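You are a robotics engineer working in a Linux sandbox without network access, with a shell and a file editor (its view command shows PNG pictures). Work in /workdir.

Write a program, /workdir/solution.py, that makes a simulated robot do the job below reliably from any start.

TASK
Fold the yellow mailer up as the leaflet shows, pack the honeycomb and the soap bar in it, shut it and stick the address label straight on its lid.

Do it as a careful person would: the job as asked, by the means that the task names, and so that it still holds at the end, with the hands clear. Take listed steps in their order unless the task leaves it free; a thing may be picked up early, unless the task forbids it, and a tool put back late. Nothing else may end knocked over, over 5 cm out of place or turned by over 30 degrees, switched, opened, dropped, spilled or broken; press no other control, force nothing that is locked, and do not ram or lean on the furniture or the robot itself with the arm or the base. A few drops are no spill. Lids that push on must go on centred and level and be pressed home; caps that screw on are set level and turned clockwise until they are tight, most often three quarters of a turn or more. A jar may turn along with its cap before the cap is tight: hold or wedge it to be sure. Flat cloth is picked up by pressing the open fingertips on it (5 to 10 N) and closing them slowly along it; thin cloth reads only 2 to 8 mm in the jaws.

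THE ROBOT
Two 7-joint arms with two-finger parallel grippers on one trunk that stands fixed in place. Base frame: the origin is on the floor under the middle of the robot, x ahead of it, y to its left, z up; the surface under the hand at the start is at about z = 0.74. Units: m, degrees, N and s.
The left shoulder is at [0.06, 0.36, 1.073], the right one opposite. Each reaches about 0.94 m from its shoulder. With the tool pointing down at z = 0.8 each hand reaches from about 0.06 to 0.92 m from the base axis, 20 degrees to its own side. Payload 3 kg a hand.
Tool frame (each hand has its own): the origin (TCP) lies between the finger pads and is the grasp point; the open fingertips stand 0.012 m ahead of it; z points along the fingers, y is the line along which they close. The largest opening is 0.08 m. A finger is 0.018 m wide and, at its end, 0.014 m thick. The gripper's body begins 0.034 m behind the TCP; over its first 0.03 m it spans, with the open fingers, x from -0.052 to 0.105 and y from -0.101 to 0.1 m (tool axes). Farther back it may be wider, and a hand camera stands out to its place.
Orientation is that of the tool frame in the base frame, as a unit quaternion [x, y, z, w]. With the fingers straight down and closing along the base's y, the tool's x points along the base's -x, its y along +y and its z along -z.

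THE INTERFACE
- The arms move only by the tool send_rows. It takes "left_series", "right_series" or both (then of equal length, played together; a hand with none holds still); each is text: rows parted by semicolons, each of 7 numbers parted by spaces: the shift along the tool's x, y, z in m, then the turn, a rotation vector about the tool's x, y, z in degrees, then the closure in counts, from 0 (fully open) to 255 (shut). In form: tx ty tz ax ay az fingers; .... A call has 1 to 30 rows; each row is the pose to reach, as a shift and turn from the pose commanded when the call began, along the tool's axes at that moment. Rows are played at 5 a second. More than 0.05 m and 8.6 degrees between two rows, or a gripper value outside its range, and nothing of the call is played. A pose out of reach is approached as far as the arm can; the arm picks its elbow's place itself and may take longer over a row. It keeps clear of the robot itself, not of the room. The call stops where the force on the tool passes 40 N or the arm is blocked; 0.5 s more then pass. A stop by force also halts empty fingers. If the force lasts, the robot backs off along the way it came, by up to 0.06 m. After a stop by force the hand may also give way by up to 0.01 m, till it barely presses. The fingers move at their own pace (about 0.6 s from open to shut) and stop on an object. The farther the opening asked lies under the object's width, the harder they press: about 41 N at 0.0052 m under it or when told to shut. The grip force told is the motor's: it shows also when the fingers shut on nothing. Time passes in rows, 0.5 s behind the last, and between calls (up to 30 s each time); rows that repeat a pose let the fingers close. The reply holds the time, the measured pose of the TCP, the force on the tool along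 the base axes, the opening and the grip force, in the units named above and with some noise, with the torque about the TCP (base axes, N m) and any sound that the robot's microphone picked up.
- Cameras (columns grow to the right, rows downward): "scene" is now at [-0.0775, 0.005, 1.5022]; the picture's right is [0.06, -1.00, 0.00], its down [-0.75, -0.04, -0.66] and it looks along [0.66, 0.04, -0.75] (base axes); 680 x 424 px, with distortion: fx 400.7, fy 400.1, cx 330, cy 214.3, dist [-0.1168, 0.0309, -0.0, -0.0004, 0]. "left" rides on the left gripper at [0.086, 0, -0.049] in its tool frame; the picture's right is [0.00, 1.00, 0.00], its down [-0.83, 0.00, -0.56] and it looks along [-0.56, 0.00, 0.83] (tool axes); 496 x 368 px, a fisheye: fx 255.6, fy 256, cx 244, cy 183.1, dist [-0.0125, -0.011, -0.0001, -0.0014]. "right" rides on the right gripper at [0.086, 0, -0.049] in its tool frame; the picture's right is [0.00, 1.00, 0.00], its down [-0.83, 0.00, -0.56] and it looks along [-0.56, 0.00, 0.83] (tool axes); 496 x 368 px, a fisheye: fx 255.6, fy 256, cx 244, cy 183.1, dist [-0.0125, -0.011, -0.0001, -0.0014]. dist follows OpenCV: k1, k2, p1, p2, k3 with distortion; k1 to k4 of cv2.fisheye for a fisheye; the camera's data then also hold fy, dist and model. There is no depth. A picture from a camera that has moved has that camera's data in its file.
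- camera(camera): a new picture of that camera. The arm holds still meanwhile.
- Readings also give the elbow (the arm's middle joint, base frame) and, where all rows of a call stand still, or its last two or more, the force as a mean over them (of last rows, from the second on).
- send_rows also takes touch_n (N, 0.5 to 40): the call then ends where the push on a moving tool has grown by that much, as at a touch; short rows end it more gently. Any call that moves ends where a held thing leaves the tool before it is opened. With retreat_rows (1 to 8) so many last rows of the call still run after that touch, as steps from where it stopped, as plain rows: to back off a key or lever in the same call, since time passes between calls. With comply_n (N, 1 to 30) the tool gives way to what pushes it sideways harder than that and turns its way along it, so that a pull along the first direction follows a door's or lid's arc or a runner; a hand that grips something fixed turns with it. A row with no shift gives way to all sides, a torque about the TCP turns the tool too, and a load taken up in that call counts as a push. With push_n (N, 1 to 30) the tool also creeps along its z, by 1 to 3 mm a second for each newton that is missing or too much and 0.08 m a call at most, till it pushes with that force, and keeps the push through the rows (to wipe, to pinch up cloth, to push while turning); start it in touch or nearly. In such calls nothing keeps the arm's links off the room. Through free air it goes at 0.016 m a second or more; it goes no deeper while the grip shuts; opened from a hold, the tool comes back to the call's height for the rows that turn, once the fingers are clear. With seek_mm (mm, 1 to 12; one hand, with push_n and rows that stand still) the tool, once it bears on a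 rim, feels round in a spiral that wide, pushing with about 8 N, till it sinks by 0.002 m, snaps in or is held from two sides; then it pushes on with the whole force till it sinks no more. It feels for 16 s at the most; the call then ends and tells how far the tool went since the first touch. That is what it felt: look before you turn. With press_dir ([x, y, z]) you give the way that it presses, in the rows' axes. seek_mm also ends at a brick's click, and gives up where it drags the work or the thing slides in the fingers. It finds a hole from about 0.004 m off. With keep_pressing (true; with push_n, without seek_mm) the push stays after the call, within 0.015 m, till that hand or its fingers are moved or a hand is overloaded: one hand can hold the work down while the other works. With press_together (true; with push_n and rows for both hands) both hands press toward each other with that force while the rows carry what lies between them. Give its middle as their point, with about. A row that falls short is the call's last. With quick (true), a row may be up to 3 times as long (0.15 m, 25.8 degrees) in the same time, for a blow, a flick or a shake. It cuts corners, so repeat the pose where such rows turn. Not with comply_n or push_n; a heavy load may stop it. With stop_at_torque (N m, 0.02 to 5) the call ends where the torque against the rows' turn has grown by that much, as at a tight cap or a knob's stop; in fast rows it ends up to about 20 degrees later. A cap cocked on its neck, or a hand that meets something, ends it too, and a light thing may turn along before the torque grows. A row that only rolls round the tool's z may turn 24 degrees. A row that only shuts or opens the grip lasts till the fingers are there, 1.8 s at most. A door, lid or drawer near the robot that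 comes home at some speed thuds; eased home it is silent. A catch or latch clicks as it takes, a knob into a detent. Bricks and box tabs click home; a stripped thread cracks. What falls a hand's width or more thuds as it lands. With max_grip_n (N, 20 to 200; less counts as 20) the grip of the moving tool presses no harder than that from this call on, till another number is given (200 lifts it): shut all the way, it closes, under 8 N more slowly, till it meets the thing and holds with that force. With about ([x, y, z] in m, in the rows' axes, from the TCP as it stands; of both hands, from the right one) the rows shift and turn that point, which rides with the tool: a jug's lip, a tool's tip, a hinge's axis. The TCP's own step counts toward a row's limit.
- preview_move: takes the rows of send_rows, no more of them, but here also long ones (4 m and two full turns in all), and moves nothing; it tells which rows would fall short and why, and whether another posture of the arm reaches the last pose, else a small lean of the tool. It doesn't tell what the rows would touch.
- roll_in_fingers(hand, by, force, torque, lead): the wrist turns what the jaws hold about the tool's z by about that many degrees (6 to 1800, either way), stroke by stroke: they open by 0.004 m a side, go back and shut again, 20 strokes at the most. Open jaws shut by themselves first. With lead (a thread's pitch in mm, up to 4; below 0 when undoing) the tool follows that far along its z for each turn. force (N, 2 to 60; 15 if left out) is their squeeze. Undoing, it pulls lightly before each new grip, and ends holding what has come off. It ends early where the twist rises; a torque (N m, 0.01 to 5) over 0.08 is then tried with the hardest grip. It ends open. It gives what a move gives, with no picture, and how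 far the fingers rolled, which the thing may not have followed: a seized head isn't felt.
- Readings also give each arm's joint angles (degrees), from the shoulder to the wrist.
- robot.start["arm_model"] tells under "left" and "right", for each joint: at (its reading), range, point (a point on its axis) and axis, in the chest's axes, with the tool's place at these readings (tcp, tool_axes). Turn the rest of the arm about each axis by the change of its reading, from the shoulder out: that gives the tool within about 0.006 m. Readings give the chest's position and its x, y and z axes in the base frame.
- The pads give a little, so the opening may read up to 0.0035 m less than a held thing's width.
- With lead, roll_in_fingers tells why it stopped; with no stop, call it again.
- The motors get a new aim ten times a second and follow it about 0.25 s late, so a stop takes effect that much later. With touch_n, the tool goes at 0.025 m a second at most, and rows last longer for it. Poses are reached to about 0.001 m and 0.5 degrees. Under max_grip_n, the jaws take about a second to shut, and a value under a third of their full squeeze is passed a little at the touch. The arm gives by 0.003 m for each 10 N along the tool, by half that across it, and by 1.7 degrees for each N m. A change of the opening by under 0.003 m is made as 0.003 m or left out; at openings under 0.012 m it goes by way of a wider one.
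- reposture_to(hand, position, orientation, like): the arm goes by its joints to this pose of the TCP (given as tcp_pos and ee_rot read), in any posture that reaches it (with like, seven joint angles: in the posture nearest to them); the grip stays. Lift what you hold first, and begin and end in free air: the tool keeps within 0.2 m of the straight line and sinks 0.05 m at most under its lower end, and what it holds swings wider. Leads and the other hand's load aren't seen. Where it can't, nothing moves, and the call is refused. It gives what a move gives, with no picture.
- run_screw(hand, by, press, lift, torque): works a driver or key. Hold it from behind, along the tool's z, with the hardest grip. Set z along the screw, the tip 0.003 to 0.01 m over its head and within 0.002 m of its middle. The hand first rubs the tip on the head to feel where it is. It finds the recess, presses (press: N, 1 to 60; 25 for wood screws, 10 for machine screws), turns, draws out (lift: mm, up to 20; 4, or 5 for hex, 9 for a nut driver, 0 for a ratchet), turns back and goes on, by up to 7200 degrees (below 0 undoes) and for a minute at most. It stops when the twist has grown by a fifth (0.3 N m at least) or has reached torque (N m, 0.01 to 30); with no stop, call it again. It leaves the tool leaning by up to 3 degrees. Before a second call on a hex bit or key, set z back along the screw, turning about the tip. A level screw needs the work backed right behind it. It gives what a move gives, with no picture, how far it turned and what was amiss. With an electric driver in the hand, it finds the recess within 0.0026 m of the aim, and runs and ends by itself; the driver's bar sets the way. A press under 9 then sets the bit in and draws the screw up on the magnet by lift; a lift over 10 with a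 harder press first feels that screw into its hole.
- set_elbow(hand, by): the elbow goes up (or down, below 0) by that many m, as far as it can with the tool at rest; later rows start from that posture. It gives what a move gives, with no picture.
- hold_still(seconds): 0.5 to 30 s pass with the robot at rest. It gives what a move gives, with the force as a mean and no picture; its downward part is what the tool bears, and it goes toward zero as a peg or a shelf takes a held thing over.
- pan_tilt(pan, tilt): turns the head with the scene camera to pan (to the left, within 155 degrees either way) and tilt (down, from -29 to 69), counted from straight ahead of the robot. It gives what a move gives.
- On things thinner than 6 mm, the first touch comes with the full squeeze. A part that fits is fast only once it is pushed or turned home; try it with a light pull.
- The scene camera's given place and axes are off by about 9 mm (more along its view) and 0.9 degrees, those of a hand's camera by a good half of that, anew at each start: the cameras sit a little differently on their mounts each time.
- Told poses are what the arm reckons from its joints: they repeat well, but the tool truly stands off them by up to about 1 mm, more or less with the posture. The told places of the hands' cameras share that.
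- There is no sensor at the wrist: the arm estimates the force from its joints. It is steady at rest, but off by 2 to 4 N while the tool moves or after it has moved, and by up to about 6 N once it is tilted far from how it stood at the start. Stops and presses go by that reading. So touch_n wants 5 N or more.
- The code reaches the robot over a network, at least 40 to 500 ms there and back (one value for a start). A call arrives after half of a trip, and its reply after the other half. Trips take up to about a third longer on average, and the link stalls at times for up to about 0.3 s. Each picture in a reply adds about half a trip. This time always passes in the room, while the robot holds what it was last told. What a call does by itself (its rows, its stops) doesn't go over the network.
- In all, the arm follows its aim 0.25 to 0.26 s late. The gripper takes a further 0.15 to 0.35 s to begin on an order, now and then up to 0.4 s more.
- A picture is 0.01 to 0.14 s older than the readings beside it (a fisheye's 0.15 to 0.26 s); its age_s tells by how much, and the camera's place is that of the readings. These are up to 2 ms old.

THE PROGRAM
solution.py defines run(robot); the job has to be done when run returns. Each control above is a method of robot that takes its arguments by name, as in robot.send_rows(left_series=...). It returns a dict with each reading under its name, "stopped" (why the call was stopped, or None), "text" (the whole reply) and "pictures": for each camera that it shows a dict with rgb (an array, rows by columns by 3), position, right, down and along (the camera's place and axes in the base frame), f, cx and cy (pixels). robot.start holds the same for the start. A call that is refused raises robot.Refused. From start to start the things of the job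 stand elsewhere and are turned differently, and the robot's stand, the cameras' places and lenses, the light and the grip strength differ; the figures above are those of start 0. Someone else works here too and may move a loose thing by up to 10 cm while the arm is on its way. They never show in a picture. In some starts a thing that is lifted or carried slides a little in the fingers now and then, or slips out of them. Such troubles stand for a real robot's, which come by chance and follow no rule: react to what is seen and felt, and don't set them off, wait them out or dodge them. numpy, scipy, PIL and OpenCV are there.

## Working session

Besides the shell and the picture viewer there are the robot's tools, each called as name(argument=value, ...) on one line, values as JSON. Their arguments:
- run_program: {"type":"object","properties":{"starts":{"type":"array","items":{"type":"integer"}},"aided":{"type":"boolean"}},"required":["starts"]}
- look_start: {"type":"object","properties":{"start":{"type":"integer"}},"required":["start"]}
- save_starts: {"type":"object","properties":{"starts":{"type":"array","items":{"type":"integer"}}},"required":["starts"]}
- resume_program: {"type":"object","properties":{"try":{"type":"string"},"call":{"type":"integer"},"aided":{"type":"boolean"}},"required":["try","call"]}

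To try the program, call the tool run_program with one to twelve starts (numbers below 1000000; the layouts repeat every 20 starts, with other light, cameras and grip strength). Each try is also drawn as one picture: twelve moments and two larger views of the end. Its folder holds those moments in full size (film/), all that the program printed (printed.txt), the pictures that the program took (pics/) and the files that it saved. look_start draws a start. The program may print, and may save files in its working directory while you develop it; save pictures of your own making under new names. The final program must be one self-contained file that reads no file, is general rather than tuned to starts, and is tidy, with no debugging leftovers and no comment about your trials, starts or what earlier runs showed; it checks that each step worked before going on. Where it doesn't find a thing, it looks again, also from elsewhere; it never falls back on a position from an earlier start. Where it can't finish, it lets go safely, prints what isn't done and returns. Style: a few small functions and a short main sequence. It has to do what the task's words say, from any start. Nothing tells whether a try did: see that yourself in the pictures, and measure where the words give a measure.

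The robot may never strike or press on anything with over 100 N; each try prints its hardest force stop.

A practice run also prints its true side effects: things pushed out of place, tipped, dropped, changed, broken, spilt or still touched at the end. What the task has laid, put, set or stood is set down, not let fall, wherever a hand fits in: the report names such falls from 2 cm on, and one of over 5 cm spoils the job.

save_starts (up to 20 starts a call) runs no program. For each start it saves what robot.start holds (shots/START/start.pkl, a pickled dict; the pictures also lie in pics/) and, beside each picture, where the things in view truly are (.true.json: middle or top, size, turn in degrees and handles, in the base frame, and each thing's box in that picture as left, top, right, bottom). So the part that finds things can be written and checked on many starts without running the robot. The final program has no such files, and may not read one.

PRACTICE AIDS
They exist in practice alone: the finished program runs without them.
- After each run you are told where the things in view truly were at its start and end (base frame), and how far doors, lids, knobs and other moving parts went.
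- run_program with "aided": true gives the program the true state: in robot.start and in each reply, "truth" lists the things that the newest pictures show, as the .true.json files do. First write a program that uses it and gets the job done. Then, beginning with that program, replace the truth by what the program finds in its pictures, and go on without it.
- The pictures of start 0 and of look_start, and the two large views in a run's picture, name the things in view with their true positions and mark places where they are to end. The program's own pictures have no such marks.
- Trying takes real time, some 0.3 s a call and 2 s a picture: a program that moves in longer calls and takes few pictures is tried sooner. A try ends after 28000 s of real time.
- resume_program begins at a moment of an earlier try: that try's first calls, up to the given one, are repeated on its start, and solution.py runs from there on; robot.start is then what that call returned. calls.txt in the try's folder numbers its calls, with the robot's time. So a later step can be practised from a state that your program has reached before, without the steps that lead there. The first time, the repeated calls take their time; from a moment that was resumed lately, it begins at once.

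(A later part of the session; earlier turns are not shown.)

View /tmp/m0.png

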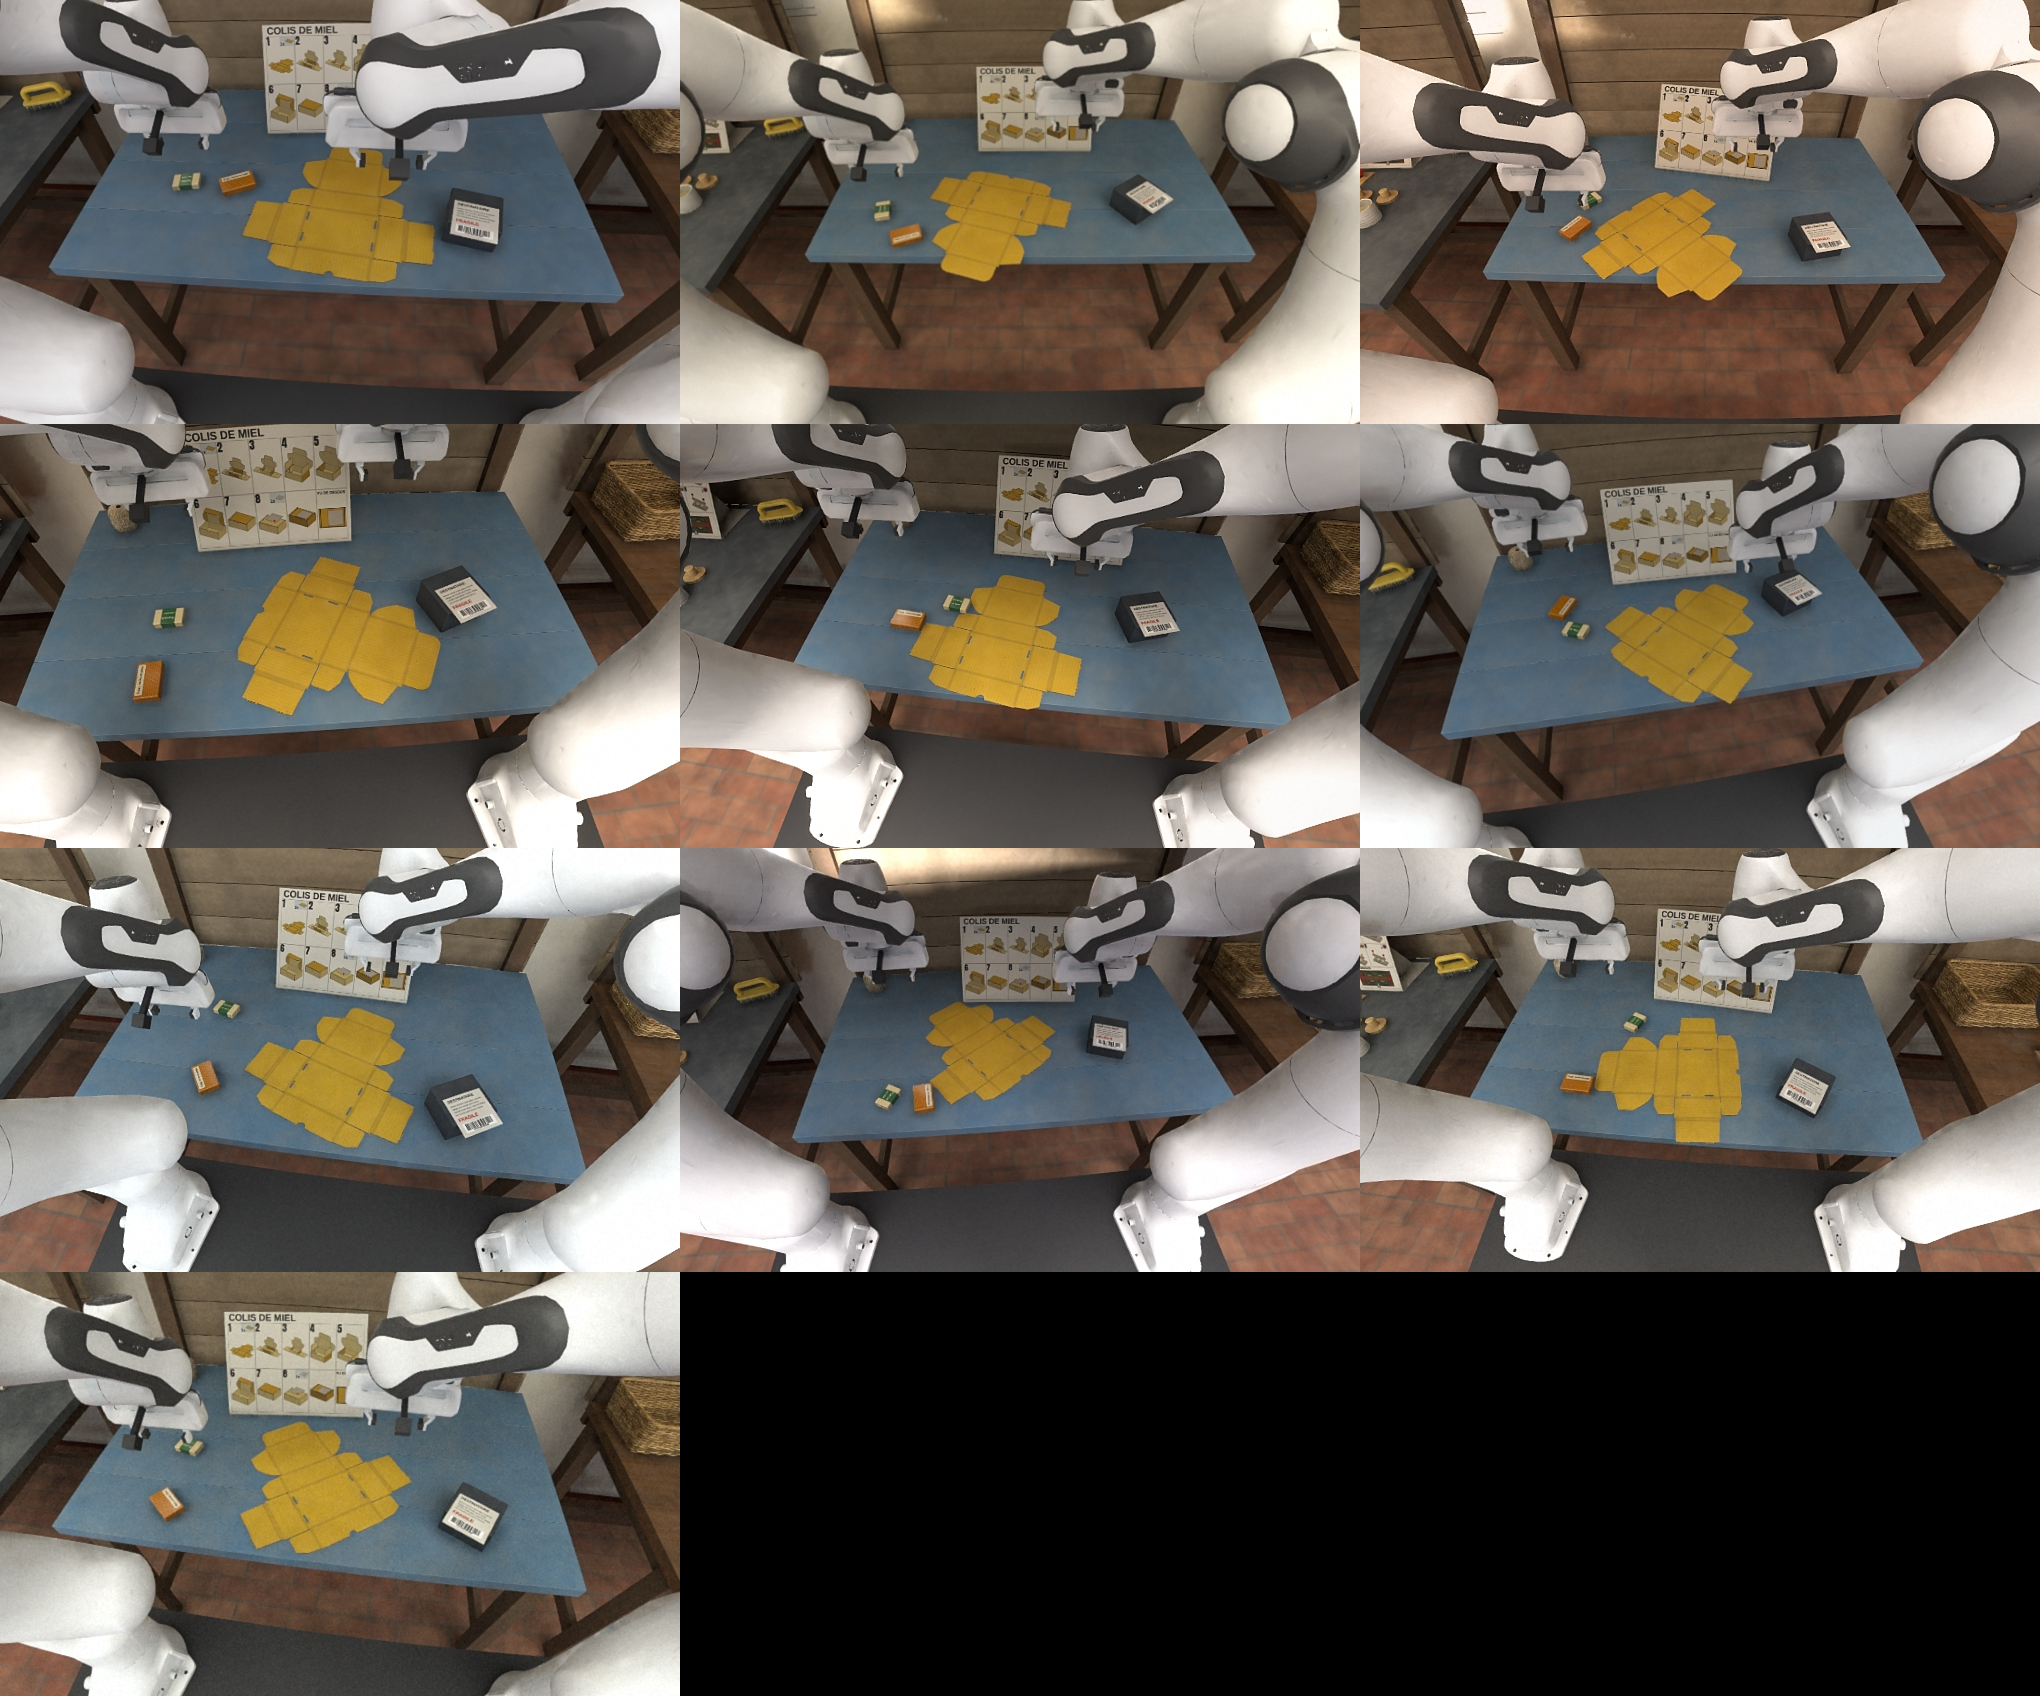

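View /tmp/m1.png

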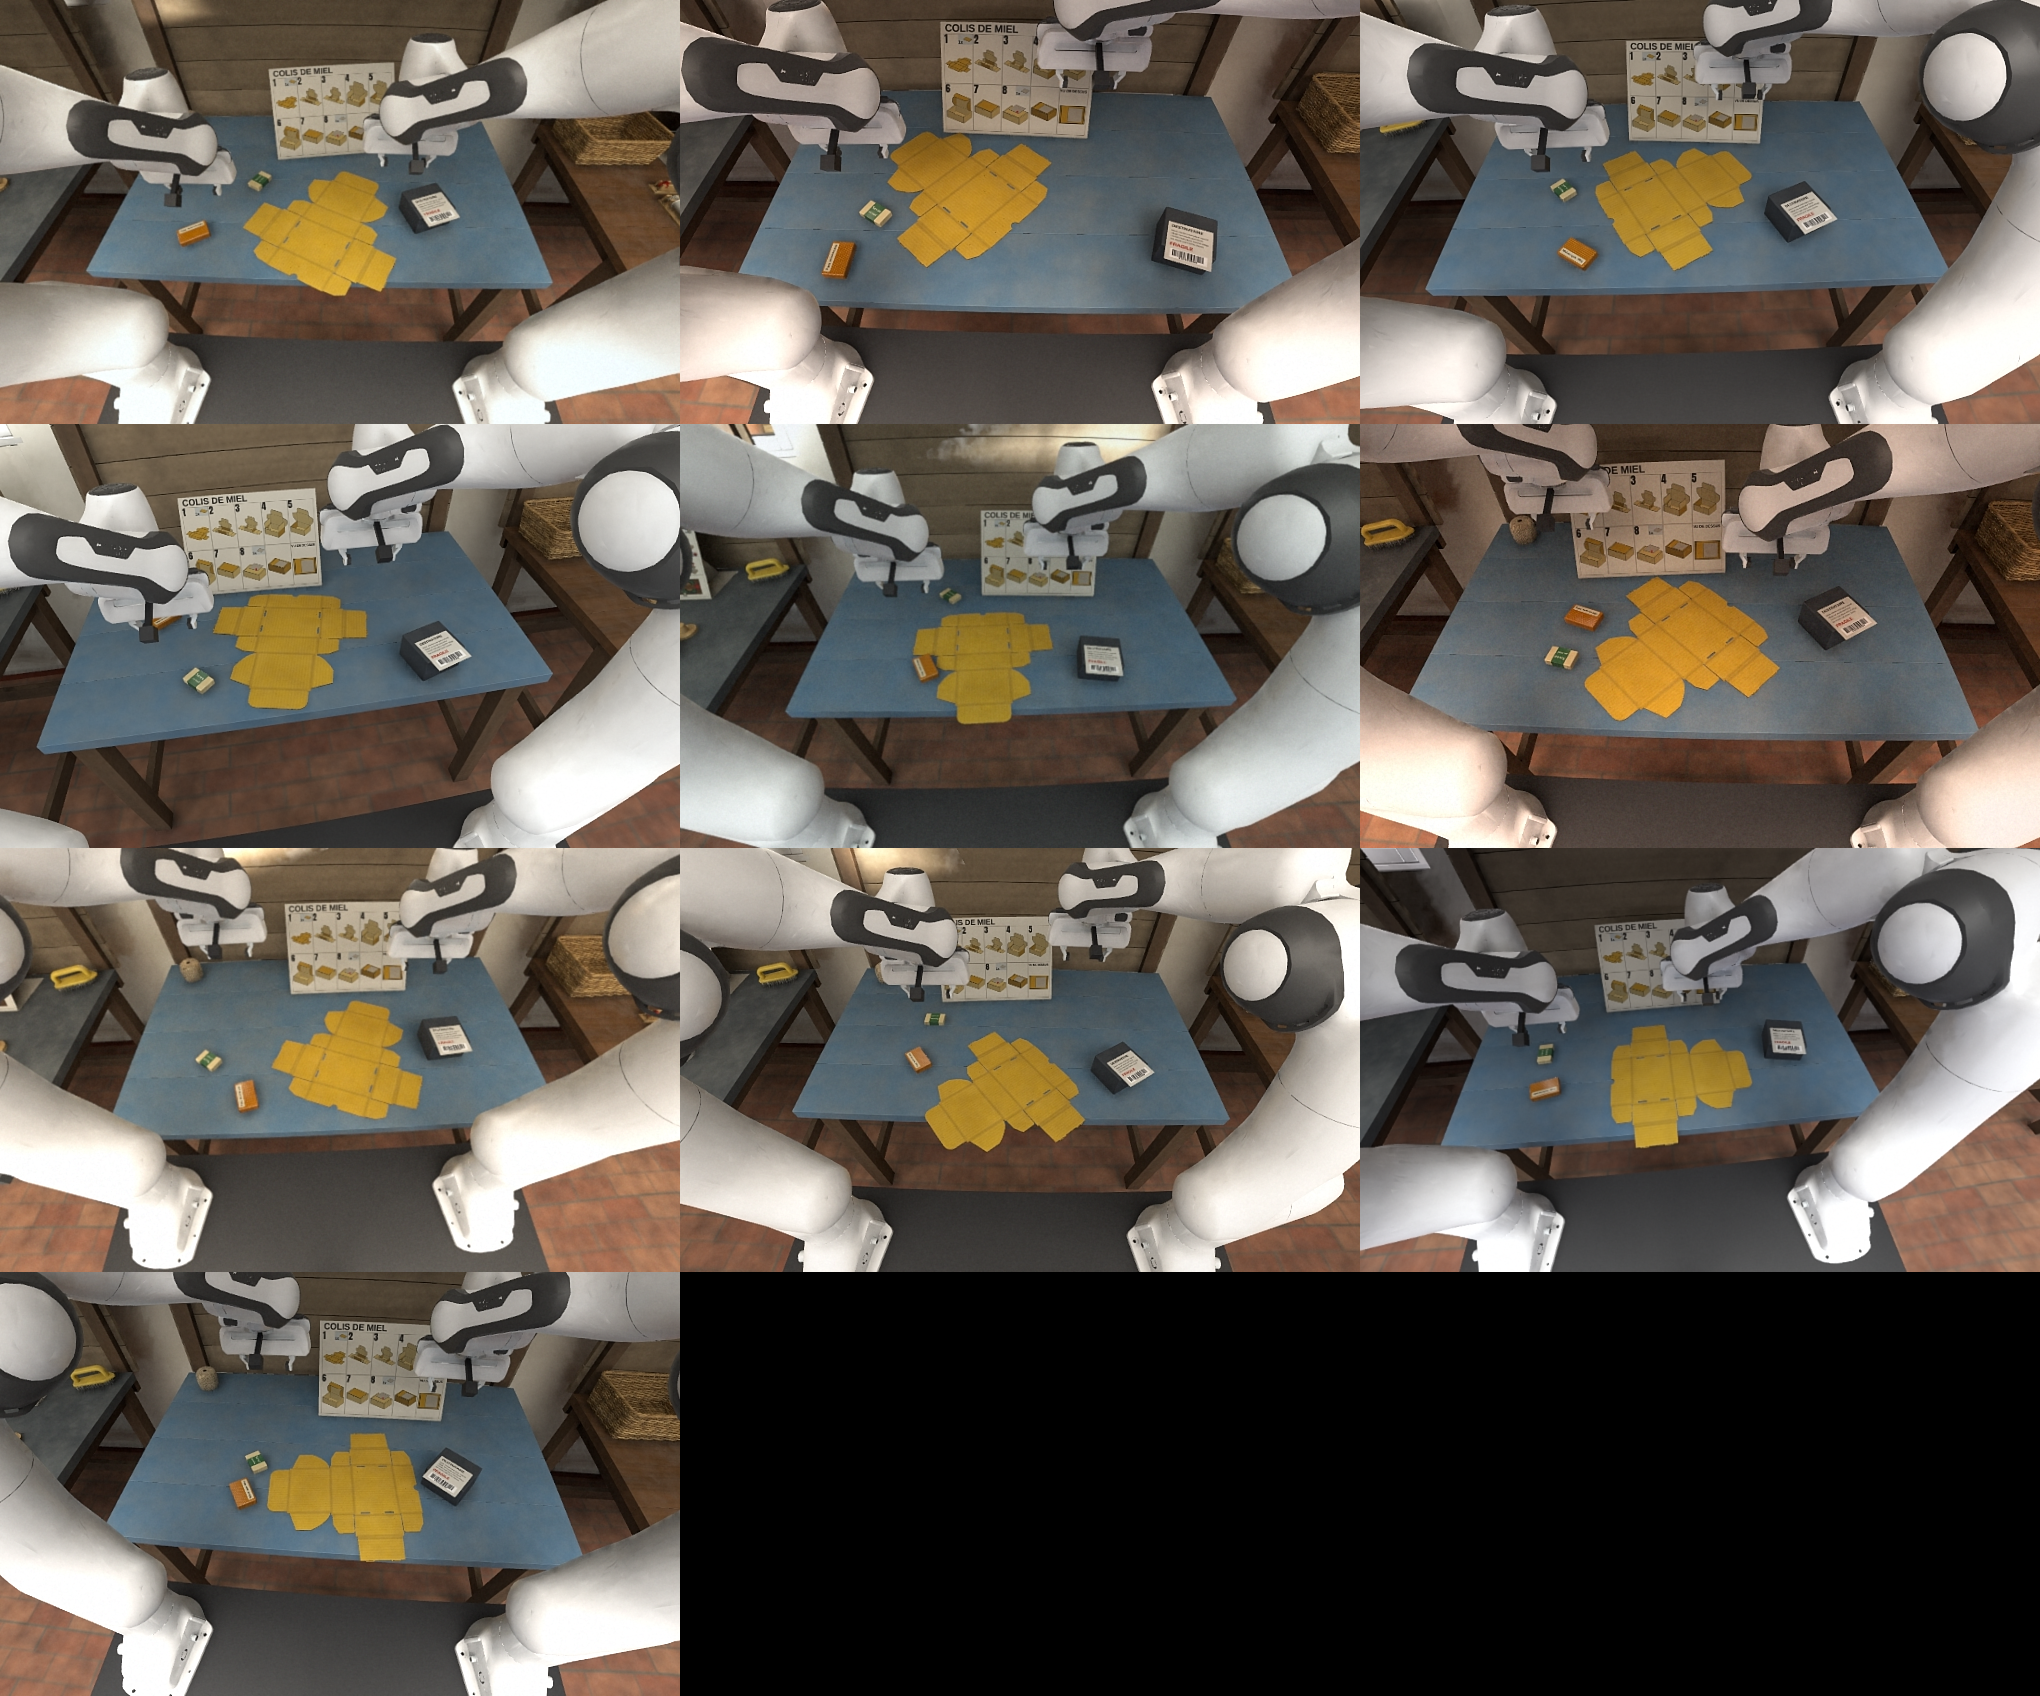

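```bash
mkdir -p /workdir/dev; cd /workdir; cat > dev/lib0.py <<'EOF'
import numpy as np, json, time, os, sys
from scipy.spatial.transform import Rotation as Rot, Slerp
import cv2
np.set_printoptions(precision=4, suppress=True, linewidth=160)

def unit(v):
    v=np.asarray(v,float); return v/np.linalg.norm(v)
def frame(z, y):
    z=unit(z); y=np.asarray(y,float); y=unit(y-z*(y@z)); return np.column_stack([np.cross(y,z),y,z])
def rot(axis,deg): return Rot.from_rotvec(unit(axis)*np.radians(deg)).as_matrix()
DOWN=frame([0,0,-1],[0,1,0])

class Bot:
    def __init__(s, robot):
        s.r=robot; s.last=robot.start; s.cmd={}; s.grip={}
        for h in ('left','right'):
            s.sync(h); s.grip[h]=int(np.clip(round(255*(1-s.last[h+'_opening']/0.08)),0,255))
    def pose(s,h):
        return np.array(s.last[h+'_tcp_pos']), Rot.from_quat(s.last[h+'_ee_rot']).as_matrix()
    def sync(s,h): s.cmd[h]=s.pose(h)
    def interp(s,h,ways,step,astep):
        p,R=s.cmd[h]; out=[]; g=s.grip[h]
        for w in ways:
            q,Q=np.asarray(w[0],float),w[1]
            if len(w)>2: g=w[2]
            rv=Rot.from_matrix(R.T@Q).as_rotvec()
            n=max(1,int(np.ceil(max(np.linalg.norm(q-p)/step,np.degrees(np.linalg.norm(rv))/astep))))
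            for i in range(1,n+1): out.append((p+(q-p)*i/n,R@Rot.from_rotvec(rv*i/n).as_matrix(),g))
            p,R=q,Q
        return out
    def text(s,h,rows):
        p,R=s.cmd[h]
        return '; '.join(' '.join('%.5f'%v for v in np.r_[R.T@(q-p),Rot.from_matrix(R.T@Q).as_rotvec(degrees=True)])+' %d'%g for q,Q,g in rows)
    def go(s,step=0.04,astep=8,left=None,right=None,**kw):
        P={h:s.interp(h,w,step,astep) for h,w in (('left',left),('right',right)) if w}
        n=max(len(v) for v in P.values())
        for h in P: P[h]+= [P[h][-1]]*(n-len(P[h]))
        for i in range(0,n,20):
            a={h+'_series':s.text(h,P[h][i:i+20]) for h in P}
            s.last=s.r.send_rows(**a,**kw)
            for h in P:
                q,Q,g=P[h][min(n,i+20)-1]; s.cmd[h]=(q,Q); s.grip[h]=g
            if s.last['stopped']:
                print('STOP',s.last['stopped'])
                for h in P: s.sync(h)
                break
        return s.last
EOF
cat > dev/e1.py <<'EOF'
def camto(b,h,pos,look,up=(0,1,0)):
    # hand camera to pos looking at look, picture right along up
    a=unit(np.array(look)-pos); r=np.array(up,float); r=unit(r-a*(r@a)); d=np.cross(a,r)
    Ct=np.column_stack([[0,1,0],[-0.827,0,-0.562],[-0.562,0,0.827]])
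    R=np.column_stack([r,d,a])@Ct.T
    R=Rot.from_matrix(R).as_matrix()
    p=np.array(pos)-R@np.array([0.086,0,-0.049])
    b.go(**{h:[(p,R)]})
    print(b.last['text'])
    r=b.r.camera(camera=h)
    return r
def run(robot):
    print(os.getcwd(), os.listdir('.'), os.path.exists('/workdir/dev'))
    print([a for a in dir(robot) if not a.startswith('_')])
    for t in robot.start.get('truth',[]): print(t)
    b=Bot(robot)
    b.go(left=[([0.45,0.5,1.1],DOWN)],right=[([0.45,-0.4,1.1],DOWN)])
    print(b.last.keys(), b.last['pictures'].keys() if 'pictures' in b.last else None)
    r=robot.camera(camera='scene')
    print(r['text'])
    for t in r.get('truth',[]): print(t)
    r=camto(b,'right',np.array([0.70,0.05,1.05]),[0.93,0.05,0.88])
    for t in r.get('truth',[]): print(t)
    r=camto(b,'right',np.array([0.76,0.05,1.02]),[0.95,0.05,0.90])
    r=camto(b,'right',np.array([0.45,0.03,1.05]),[0.58,0.03,0.74])
    for t in r.get('truth',[]): print(t)
    r=camto(b,'right',np.array([0.35,-0.27,0.98]),[0.5,-0.27,0.8])
    for t in r.get('truth',[]): print(t)
EOF
cat dev/lib0.py dev/e1.py > solution.py
```

```text
(no output)
```

run_program(starts=[0], aided=true)

```text
start 0: the program ran to its end; ended at 14 s after 10 calls; force stops 0; side effects: none; picture: runs/002_start0/film.png
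truly, at the start (base frame, m): yellow mailer middle [0.515, 0.03, 0.741], turned -97.0 degrees; honeycomb middle [0.651, 0.3, 0.75], turned 115.0 degrees; yellow mailer inside top [0.519, 0.029, 0.743], turned -97.0 degrees; soap bar middle [0.652, 0.439, 0.749], turned 99.0 degrees; address label middle [0.5, -0.268, 0.815], turned -104.0 degrees; yellow mailer left inner wall middle [0.539, 0.218, 0.741], turned to 0.0 degrees (shut 90.0, open 0.0); yellow mailer left wall top middle [0.535, 0.184, 0.741], turned to 0.0 degrees (shut 90.0, open 0.0); yellow mailer left outer wall middle [0.53, 0.149, 0.741], turned to 0.0 degrees (shut 90.0, open 0.0); yellow mailer right front ear middle [0.409, -0.069, 0.741], turned to -0.0 degrees (shut 90.0, open 0.0); yellow mailer left front ear middle [0.438, 0.153, 0.741], turned to -0.0 degrees (shut 90.0, open 0.0); yellow mailer right outer wall middle [0.499, -0.089, 0.741], turned to 0.0 degrees (shut 90.0, open 0.0); yellow mailer front wall middle [0.423, 0.042, 0.741], turned to 0.0 degrees (shut 90.0, open 0.0); yellow mailer left back ear middle [0.62, 0.13, 0.741], turned to 0.0 degrees (shut 90.0, open 0.0); yellow mailer right wall top middle [0.494, -0.124, 0.741], turned to 0.0 degrees (shut 90.0, open 0.0); yellow mailer right inner wall middle [0.49, -0.158, 0.741], turned to 0.0 degrees (shut 90.0, open 0.0); yellow mailer right back ear middle [0.591, -0.093, 0.741], turned to 0.0 degrees (shut 90.0, open 0.0)
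truly, at the end (base frame, m): yellow mailer middle [0.515, 0.03, 0.741], turned -97.0 degrees; honeycomb middle [0.651, 0.3, 0.75], turned 115.0 degrees; yellow mailer inside top [0.519, 0.029, 0.743], turned -97.0 degrees; soap bar middle [0.652, 0.439, 0.749], turned 99.0 degrees; address label middle [0.5, -0.268, 0.815], turned -104.0 degrees; label feeder middle [0.532, -0.276, 0.777], turned -104.0 degrees; yellow mailer right inner wall middle [0.49, -0.158, 0.741], turned to 0.0 degrees (shut 90.0, open 0.0); yellow mailer right wall top middle [0.494, -0.124, 0.741], turned to 0.0 degrees (shut 90.0, open 0.0); yellow mailer right front ear middle [0.409, -0.069, 0.741], turned to -0.0 degrees (shut 90.0, open 0.0); yellow mailer right outer wall middle [0.499, -0.089, 0.741], turned to 0.0 degrees (shut 90.0, open 0.0); yellow mailer right back ear middle [0.591, -0.093, 0.741], turned to 0.0 degrees (shut 90.0, open 0.0); yellow mailer front wall middle [0.423, 0.042, 0.741], turned to 0.0 degrees (shut 90.0, open 0.0); yellow mailer right lid wing middle [0.685, -0.094, 0.741], turned to 0.0 degrees (shut 90.0, open 0.0); yellow mailer back wall middle [0.607, 0.018, 0.741], turned to -0.0 degrees (shut 90.0, open 0.0)
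truly, parts that move: yellow mailer left inner wall turns from 90 (shut) to 0 (open) degrees: 0 at the start, 0 to 0 on the way, 0 at the end; yellow mailer left wall top turns from 90 (shut) to 0 (open) degrees: 0 at the start, 0 to 0 on the way, 0 at the end; yellow mailer left outer wall turns from 90 (shut) to 0 (open) degrees: 0 at the start, 0 to 0 on the way, 0 at the end; yellow mailer right front ear turns from 90 (shut) to 0 (open) degrees: -0 at the start, -0 to -0 on the way, -0 at the end; yellow mailer left front ear turns from 90 (shut) to 0 (open) degrees: -0 at the start, -0 to -0 on the way, -0 at the end; yellow mailer right outer wall turns from 90 (shut) to 0 (open) degrees: 0 at the start, 0 to 0 on the way, 0 at the end; yellow mailer front wall turns from 90 (shut) to 0 (open) degrees: 0 at the start, 0 to 0 on the way, 0 at the end; yellow mailer left back ear turns from 90 (shut) to 0 (open) degrees: 0 at the start, 0 to 0 on the way, 0 at the end
d pan, tilt: [3.3, 48.7]
{'name': 'yellow mailer', 'centre': [0.515, 0.03, 0.741], 'size': [0.176, 0.123, 0.003], 'yaw': -97.0, 'tilt': 0, 'foot_top_z': [0.74, 0.743]}
{'name': 'honeycomb', 'centre': [0.651, 0.3, 0.75], 'size': [0.088, 0.055, 0.021], 'yaw': 115.0, 'tilt': 0, 'foot_top_z': [0.74, 0.761]}
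{'name': 'yellow mailer inside', 'top': [0.519, 0.029, 0.743], 'size': [0.132, 0.096], 'yaw': -97.0}
{'name': 'soap bar', 'centre': [0.652, 0.439, 0.749], 'size': [0.07, 0.045, 0.018], 'yaw': 99.0, 'tilt': 0, 'foot_top_z': [0.74, 0.758]}
{'name': 'address label', 'centre': [0.5, -0.268, 0.815], 'size': [0.1, 0.1, 0.0], 'yaw': -104.0, 'tilt': 0, 'foot_top_z': [0.814, 0.816]}
{'name': 'label feeder', 'centre': [0.532, -0.276, 0.777], 'size': [0.12, 0.118, 0.075], 'yaw': -104.0, 'tilt': 0, 'foot_top_z': [0.74, 0.815]}
{'name': 'yellow mailer right inner wall', 'centre': [0.49, -0.158, 0.741], 'handles': [[0.487, -0.181, 0.741]], 'moves': 'turns', 'axis': [-0.99, 0.13, 0.0], 'pivot': [0.494, -0.127, 0.741], 'now': 0.0, 'shut_open': [90.0, 0.0]}
{'name': 'yellow mailer right wall top', 'centre': [0.494, -0.124, 0.741], 'moves': 'turns', 'axis': [-0.99, 0.13, 0.0], 'pivot': [0.495, -0.12, 0.741], 'now': 0.0, 'shut_open': [90.0, 0.0]}
{'name': 'yellow mailer right front ear', 'centre': [0.409, -0.069, 0.741], 'handles': [[0.41, -0.092, 0.741]], 'moves': 'turns', 'axis': [-0.99, 0.13, 0.0], 'pivot': [0.411, -0.042, 0.741], 'now': -0.0, 'shut_open': [90.0, 0.0]}
{'name': 'yellow mailer right outer wall', 'centre': [0.499, -0.089, 0.741], 'moves': 'turns', 'axis': [-0.99, 0.13, 0.0], 'pivot': [0.503, -0.058, 0.741], 'now': 0.0, 'shut_open': [90.0, 0.0]}
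{'name': 'yellow mailer right back ear', 'centre': [0.591, -0.093, 0.741], 'handles': [[0.584, -0.115, 0.741]], 'moves': 'turns', 'axis': [-0.99, 0.13, 0.0], 'pivot': [0.596, -0.066, 0.741], 'now': 0.0, 'shut_open': [90.0, 0.0]}
{'name': 'yellow mailer front wall', 'centre': [0.423, 0.042, 0.741], 'moves': 'turns', 'axis': [0.13, 0.99, 0.0], 'pivot': [0.454, 0.038, 0.741], 'now': 0.0, 'shut_open': [90.0, 0.0]}
{'name': 'yellow mailer right lid wing', 'centre': [0.685, -0.094, 0.741], 'handles': [[0.695, -0.118, 0.741]], 'moves': 'turns', 'axis': [-0.99, 0.13, 0.0], 'pivot': [0.686, -0.07, 0.741], 'now': 0.0, 'shut_open': [90.0, 0.0]}
{'name': 'yellow mailer back wall', 'centre': [0.607, 0.018, 0.741], 'moves': 'turns', 'axis': [-0.13, -0.99, 0.0], 'pivot': [0.576, 0.022, 0.741], 'now': -0.0, 'shut_open': [90.0, 0.0]}
```

```bash
cd /workdir; ls -R runs | head -50; head -c 9000 runs/002_start0/printed.txt; cat runs/002_start0/calls.txt | cut -c1-200
```

```text
runs:
002_start0

runs/002_start0:
calls.txt
film
film.png
pics
printed.txt
solution.py

runs/002_start0/film:
00_0s.png
01_0s.png
02_3s.png
03_3s.png
04_3s.png
05_8s.png
06_8s.png
07_14s.png
08_14s.png
09_14s.png
10_14s.png
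11_14s.png

runs/002_start0/pics:
000_left.json
000_left.png
000_right.json
000_right.png
000_scene.json
000_scene.png
002_scene.json
002_scene.png
004_right.json
004_right.png
007_right.json
007_right.png
009_right.json
009_right.png
012_right.json
012_right.png
/workdir/runs/002_start0 ['.link', 'solution.py', 'printed.txt', 'pics'] True
['Refused', 'start']
{'name': 'yellow mailer', 'centre': [0.515, 0.03, 0.741], 'size': [0.176, 0.123, 0.003], 'yaw': -97.0, 'tilt': 0, 'foot_top_z': [0.74, 0.743]}
{'name': 'honeycomb', 'centre': [0.651, 0.3, 0.75], 'size': [0.088, 0.055, 0.021], 'yaw': 115.0, 'tilt': 0, 'foot_top_z': [0.74, 0.761]}
{'name': 'yellow mailer inside', 'top': [0.519, 0.029, 0.743], 'size': [0.132, 0.096], 'yaw': -97.0}
{'name': 'soap bar', 'centre': [0.652, 0.439, 0.749], 'size': [0.07, 0.045, 0.018], 'yaw': 99.0, 'tilt': 0, 'foot_top_z': [0.74, 0.758]}
{'name': 'address label', 'centre': [0.5, -0.268, 0.815], 'size': [0.1, 0.1, 0.0], 'yaw': -104.0, 'tilt': 0, 'foot_top_z': [0.814, 0.816]}
{'name': 'yellow mailer left inner wall', 'centre': [0.539, 0.218, 0.741], 'handles': [[0.542, 0.241, 0.741]], 'moves': 'turns', 'axis': [0.99, -0.13, 0.0], 'pivot': [0.535, 0.187, 0.741], 'now': 0.0, 'shut_open': [90.0, 0.0]}
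{'name': 'yellow mailer left wall top', 'centre': [0.535, 0.184, 0.741], 'moves': 'turns', 'axis': [0.99, -0.13, 0.0], 'pivot': [0.534, 0.18, 0.741], 'now': 0.0, 'shut_open': [90.0, 0.0]}
{'name': 'yellow mailer left outer wall', 'centre': [0.53, 0.149, 0.741], 'moves': 'turns', 'axis': [0.99, -0.13, 0.0], 'pivot': [0.526, 0.118, 0.741], 'now': 0.0, 'shut_open': [90.0, 0.0]}
{'name': 'yellow mailer right front ear', 'centre': [0.409, -0.069, 0.741], 'handles': [[0.41, -0.092, 0.741]], 'moves': 'turns', 'axis': [-0.99, 0.13, 0.0], 'pivot': [0.411, -0.042, 0.741], 'now': -0.0, 'shut_open': [90.0, 0.0]}
{'name': 'yellow mailer left front ear', 'centre': [0.438, 0.153, 0.741], 'handles': [[0.445, 0.175, 0.741]], 'moves': 'turns', 'axis': [0.99, -0.13, 0.0], 'pivot': [0.433, 0.126, 0.741], 'now': -0.0, 'shut_open': [90.0, 0.0]}
{'name': 'yellow mailer right outer wall', 'centre': [0.499, -0.089, 0.741], 'moves': 'turns', 'axis': [-0.99, 0.13, 0.0], 'pivot': [0.503, -0.058, 0.741], 'now': 0.0, 'shut_open': [90.0, 0.0]}
{'name': 'yellow mailer front wall', 'centre': [0.423, 0.042, 0.741], 'moves': 'turns', 'axis': [0.13, 0.99, 0.0], 'pivot': [0.454, 0.038, 0.741], 'now': 0.0, 'shut_open': [90.0, 0.0]}
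{'name': 'yellow mailer left back ear', 'centre': [0.62, 0.13, 0.741], 'handles': [[0.619, 0.152, 0.741]], 'moves': 'turns', 'axis': [0.99, -0.13, 0.0], 'pivot': [0.619, 0.102, 0.741], 'now': 0.0, 'shut_open': [90.0, 0.0]}
{'name': 'yellow mailer right wall top', 'centre': [0.494, -0.124, 0.741], 'moves': 'turns', 'axis': [-0.99, 0.13, 0.0], 'pivot': [0.495, -0.12, 0.741], 'now': 0.0, 'shut_open': [90.0, 0.0]}
{'name': 'yellow mailer right inner wall', 'centre': [0.49, -0.158, 0.741], 'handles': [[0.487, -0.181, 0.741]], 'moves': 'turns', 'axis': [-0.99, 0.13, 0.0], 'pivot': [0.494, -0.127, 0.741], 'now': 0.0, 'shut_open': [90.0, 0.0]}
{'name': 'yellow mailer right back ear', 'centre': [0.591, -0.093, 0.741], 'handles': [[0.584, -0.115, 0.741]], 'moves': 'turns', 'axis': [-0.99, 0.13, 0.0], 'pivot': [0.596, -0.066, 0.741], 'now': 0.0, 'shut_open': [90.0, 0.0]}
dict_keys(['stopped', 'text', 't', 'left_tcp_pos', 'left_ee_rot', 'left_contact_force', 'left_moment', 'left_opening', 'left_finger_force', 'left_joint angles', 'left_elbow', 'right_tcp_pos', 'right_ee_rot', 'right_contact_force', 'right_moment', 'right_opening', 'right_finger_force', 'right_joint angles', 'right_elbow', "left joints allow a turn about the tool's z of", "right joints allow a turn about the tool's z of", 'chest position', 'chest axes', 'head pan, tilt', 'truth', 'pictures']) dict_keys([])
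taken
{'name': 'yellow mailer', 'centre': [0.515, 0.03, 0.741], 'size': [0.176, 0.123, 0.003], 'yaw': -97.0, 'tilt': 0, 'foot_top_z': [0.74, 0.743]}
{'name': 'honeycomb', 'centre': [0.651, 0.3, 0.75], 'size': [0.088, 0.055, 0.021], 'yaw': 115.0, 'tilt': 0, 'foot_top_z': [0.74, 0.761]}
{'name': 'yellow mailer inside', 'top': [0.519, 0.029, 0.743], 'size': [0.132, 0.096], 'yaw': -97.0}
{'name': 'soap bar', 'centre': [0.652, 0.439, 0.749], 'size': [0.07, 0.045, 0.018], 'yaw': 99.0, 'tilt': 0, 'foot_top_z': [0.74, 0.758]}
{'name': 'address label', 'centre': [0.5, -0.268, 0.815], 'size': [0.1, 0.1, 0.0], 'yaw': -104.0, 'tilt': 0, 'foot_top_z': [0.814, 0.816]}
{'name': 'label feeder', 'centre': [0.532, -0.276, 0.777], 'size': [0.12, 0.118, 0.075], 'yaw': -104.0, 'tilt': 0, 'foot_top_z': [0.74, 0.815]}
{'name': 'yellow mailer right inner wall', 'centre': [0.49, -0.158, 0.741], 'handles': [[0.487, -0.181, 0.741]], 'moves': 'turns', 'axis': [-0.99, 0.13, 0.0], 'pivot': [0.494, -0.127, 0.741], 'now': 0.0, 'shut_open': [90.0, 0.0]}
t: 6.4
left_tcp_pos: [0.4491, 0.4996, 1.0999]
left_ee_rot: [0.002, 1.0, 0.0, 0.0]
left_contact_force: [0.0, -2.5, 1.4]
left_moment: [0.13, -0.18, -0.07]
left_opening: 0.08
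left_finger_force: 0.1
left_joint angles: [-7.9, -25.2, -10.7, 139.7, -5.0, 65.2, -15.6]
left_elbow: [-0.003, 0.367, 1.3929]
right_tcp_pos: [0.7966, 0.05, 1.0325]
right_ee_rot: [0.0, 0.986, -0.001, 0.166]
right_contact_force: [-0.6, -2.1, 0.0]
right_moment: [0.36, -0.14, -0.06]
right_opening: 0.08
right_finger_force: 0.1
right_joint angles: [32.2, 56.2, -2.8, 42.5, -8.2, 65.1, 33.4]
right_elbow: [0.3231, -0.199, 1.18]
right joints allow a turn about the tool's z of: [90.0, -250.0]
chest position: [-0.0004, -0.0001, 1.073]
chest axes: [[1.0, 0.0, 0.0002], [0.0, 1.0, 0.0002], [-0.0002, -0.0002, 1.0]]
head pan, tilt: [3.3, 48.7]
{'name': 'yellow mailer', 'centre': [0.515, 0.03, 0.741], 'size': [0.176, 0.123, 0.003], 'yaw': -97.0, 'tilt': 0, 'foot_top_z': [0.74, 0.743]}
{'name': 'honeycomb', 'centre': [0.651, 0.3, 0.75], 'size': [0.088, 0.055, 0.021], 'yaw': 115.0, 'tilt': 0, 'foot_top_z': [0.74, 0.761]}
{'name': 'yellow mailer inside', 'top': [0.519, 0.029, 0.743], 'size': [0.132, 0.096], 'yaw': -97.0}
{'name': 'soap bar', 'centre': [0.652, 0.439, 0.749], 'size': [0.07, 0.045, 0.018], 'yaw': 99.0, 'tilt': 0, 'foot_top_z': [0.74, 0.758]}
{'name': 'address label', 'centre': [0.5, -0.268, 0.815], 'size': [0.1, 0.1, 0.0], 'yaw': -104.0, 'tilt': 0, 'foot_top_z': [0.814, 0.816]}
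{'name': 'leaflet', 'centre': [0.981, 0.056, 0.873], 'size': [0.42, 0.193, 0.265], 'yaw': -86.0, 'tilt': 0, 'foot_top_z': [0.74, 1.005]}
{'name': 'yellow mailer tuck flap', 'centre': [0.784, -0.005, 0.741], 'handles': [[0.804, -0.008, 0.741]], 'moves': 'turns', 'axis': [-0.13, -0.99, 0.0], 'pivot': [0.757, -0.002, 0.741], 'now': -0.0, 'shut_open': [90.0, 0.0]}
{'name': 'yellow mailer left lid wing', 'centre': [0.711, 0.105, 0.741], 'handles': [[0.727, 0.126, 0.741]], 'moves': 'turns', 'axis': [0.99, -0.13, 0.0], 'pivot': [0.706, 0.083, 0.741], 'now': 0.0, 'shut_open': [90.0, 0.0]}
{'name': 'yellow mailer lid', 'centre': [0.697, 0.006, 0.741], 'moves': 'turns', 'axis': [-0.13, -0.99, 0.0], 'pivot': [0.638, 0.014, 0.741], 'now': -0.0, 'shut_open': [90.0, 0.0]}
{'name': 'yellow mailer right lid wing', 'centre': [0.685, -0.094, 0.741], 'handles': [[0.695, -0.118, 0.741]], 'moves': 'turns', 'axis': [-0.99, 0.13, 0.0], 'pivot': [0.686, -0.07, 0.741], 'now': 0.0, 'shut_open': [90.0, 0.0]}
{'name': 'yellow mailer back wall', 'centre': [0.607, 0.018, 0.741], 'moves': 'turns', 'axis': [-0.13, -0.99, 0.0], 'pivot': [0.576, 0.022, 0.741], 'now': -0.0, 'shut_open': [90.0, 0.0]}
{'name': 'yellow mailer left back ear', 'centre': [0.62, 0.13, 0.741], 'handles': [[0.619, 0.152, 0.741]], 'moves': 'turns', 'axis': [0.99, -0.13, 0.0], 'pivot': [0.619, 0.102, 0.741], 'now': 0.0, 'shut_open': [90.0, 0.0]}
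{'name': 'yellow mailer right back ear', 'centre': [0.591, -0.093, 0.741], 'handles': [[0.584, -0.115, 0.741]], 'moves': 'turns', 'axis': [-0.99, 0.13, 0.0], 'pivot': [0.596, -0.066, 0.741], 'now': 0.0, 'shut_open': [90.0, 0.0]}
{'name': 'yellow mailer left outer wall', 'centre': [0.53, 0.149, 0.741], 'moves': 'turns', 'axis': [0.99, -0.13, 0.0], 'pivot': [0.526, 0.118, 0.741], 'now': 0.0, 'shut_open': [90.0, 0.0]}
{'name': 'yellow mailer left wall top', 'centre': [0.535, 0.184, 0.741], 'moves': 'turns', 'axis': [0.99, -0.13, 0.0], 'pivot': [0.534, 0.18, 0.741], 'now': 0.0, 'shut_open': [90.0, 0.0]}
{'name': 'yellow mailer left inner wall', 'centre': [0.539, 0.218, 0.741], 'handles': [[0.542, 0.241, 0.741]], 'moves': 'turns', 'axis': [0.99, -0.13, 0.0], 'pivot': [0.535, 0.187, 0.741], 'now': 0.0, 'shut_open': [90.0, 0.0]}
t: 7.8
left_tcp_pos: [0.45, 0.5, 1.0998]
left_ee_rot: [0.002, 1.0, 0.0, 0.0]
left_contact_force: [-0.9, -1.8, 0.8]
left_moment: [0.14, -0.21, -0.06]
left_opening: 0.08
left_finger_force: 0.1
left_joint angles: [-7.8, -25.1, -10.8, 139.6, -5.0, 65.2, -15.7]
left_elbow: [-0.0021, 0.3669, 1.394]
right_tcp_pos: [0.8117, 0.0493, 1.0258]
right_ee_rot: [0.0, 0.984, 0.001, 0.176]
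right_contact_force: [-1.5, -1.4, 1.2]
right_moment: [0.34, -0.06, 0.06]
right_opening: 0.08
right_finger_force: 0.1
right_joint angles: [31.5, 65.3, -3.2, 27.5, -7.7, 69.8, 32.2]
right_elbow: [0.3361, -0.196, 1.13]
right hand out of reach, approached as far as the arm can: row 1 (row 1: the arm is stre1 2.4 s send_rows
2 2.5 s camera
3 6.4 s send_rows
4 6.5 s camera
5 7.8 s send_rows
6 8.0 s camera
7 11.5 s send_rows
8 11.7 s camera
9 14.1 s send_rows
10 14.3 s camera
```

```bash
cd /workdir; python3 -c "
from PIL import Image
im=Image.open('runs/002_start0/pics/007_right.png').rotate(180); im.resize((496*3,368*3),Image.LANCZOS).save('/tmp/a.png')
W=Image.new('RGB',(496*4,368*2))
for i,n in enumerate(['009','012']):
    W.paste(Image.open(f'runs/002_start0/pics/{n}_right.png').rotate(180).resize((992,736),Image.LANCZOS),(992*i,0))
W.save('/tmp/b.png')
"; grep -n "out of reach" runs/002_start0/printed.txt
```

```text
82:right hand out of reach, approached as far as the arm can: row 1 (row 1: the arm is stretched; short by 0.017 m and 1.0 degrees)
```

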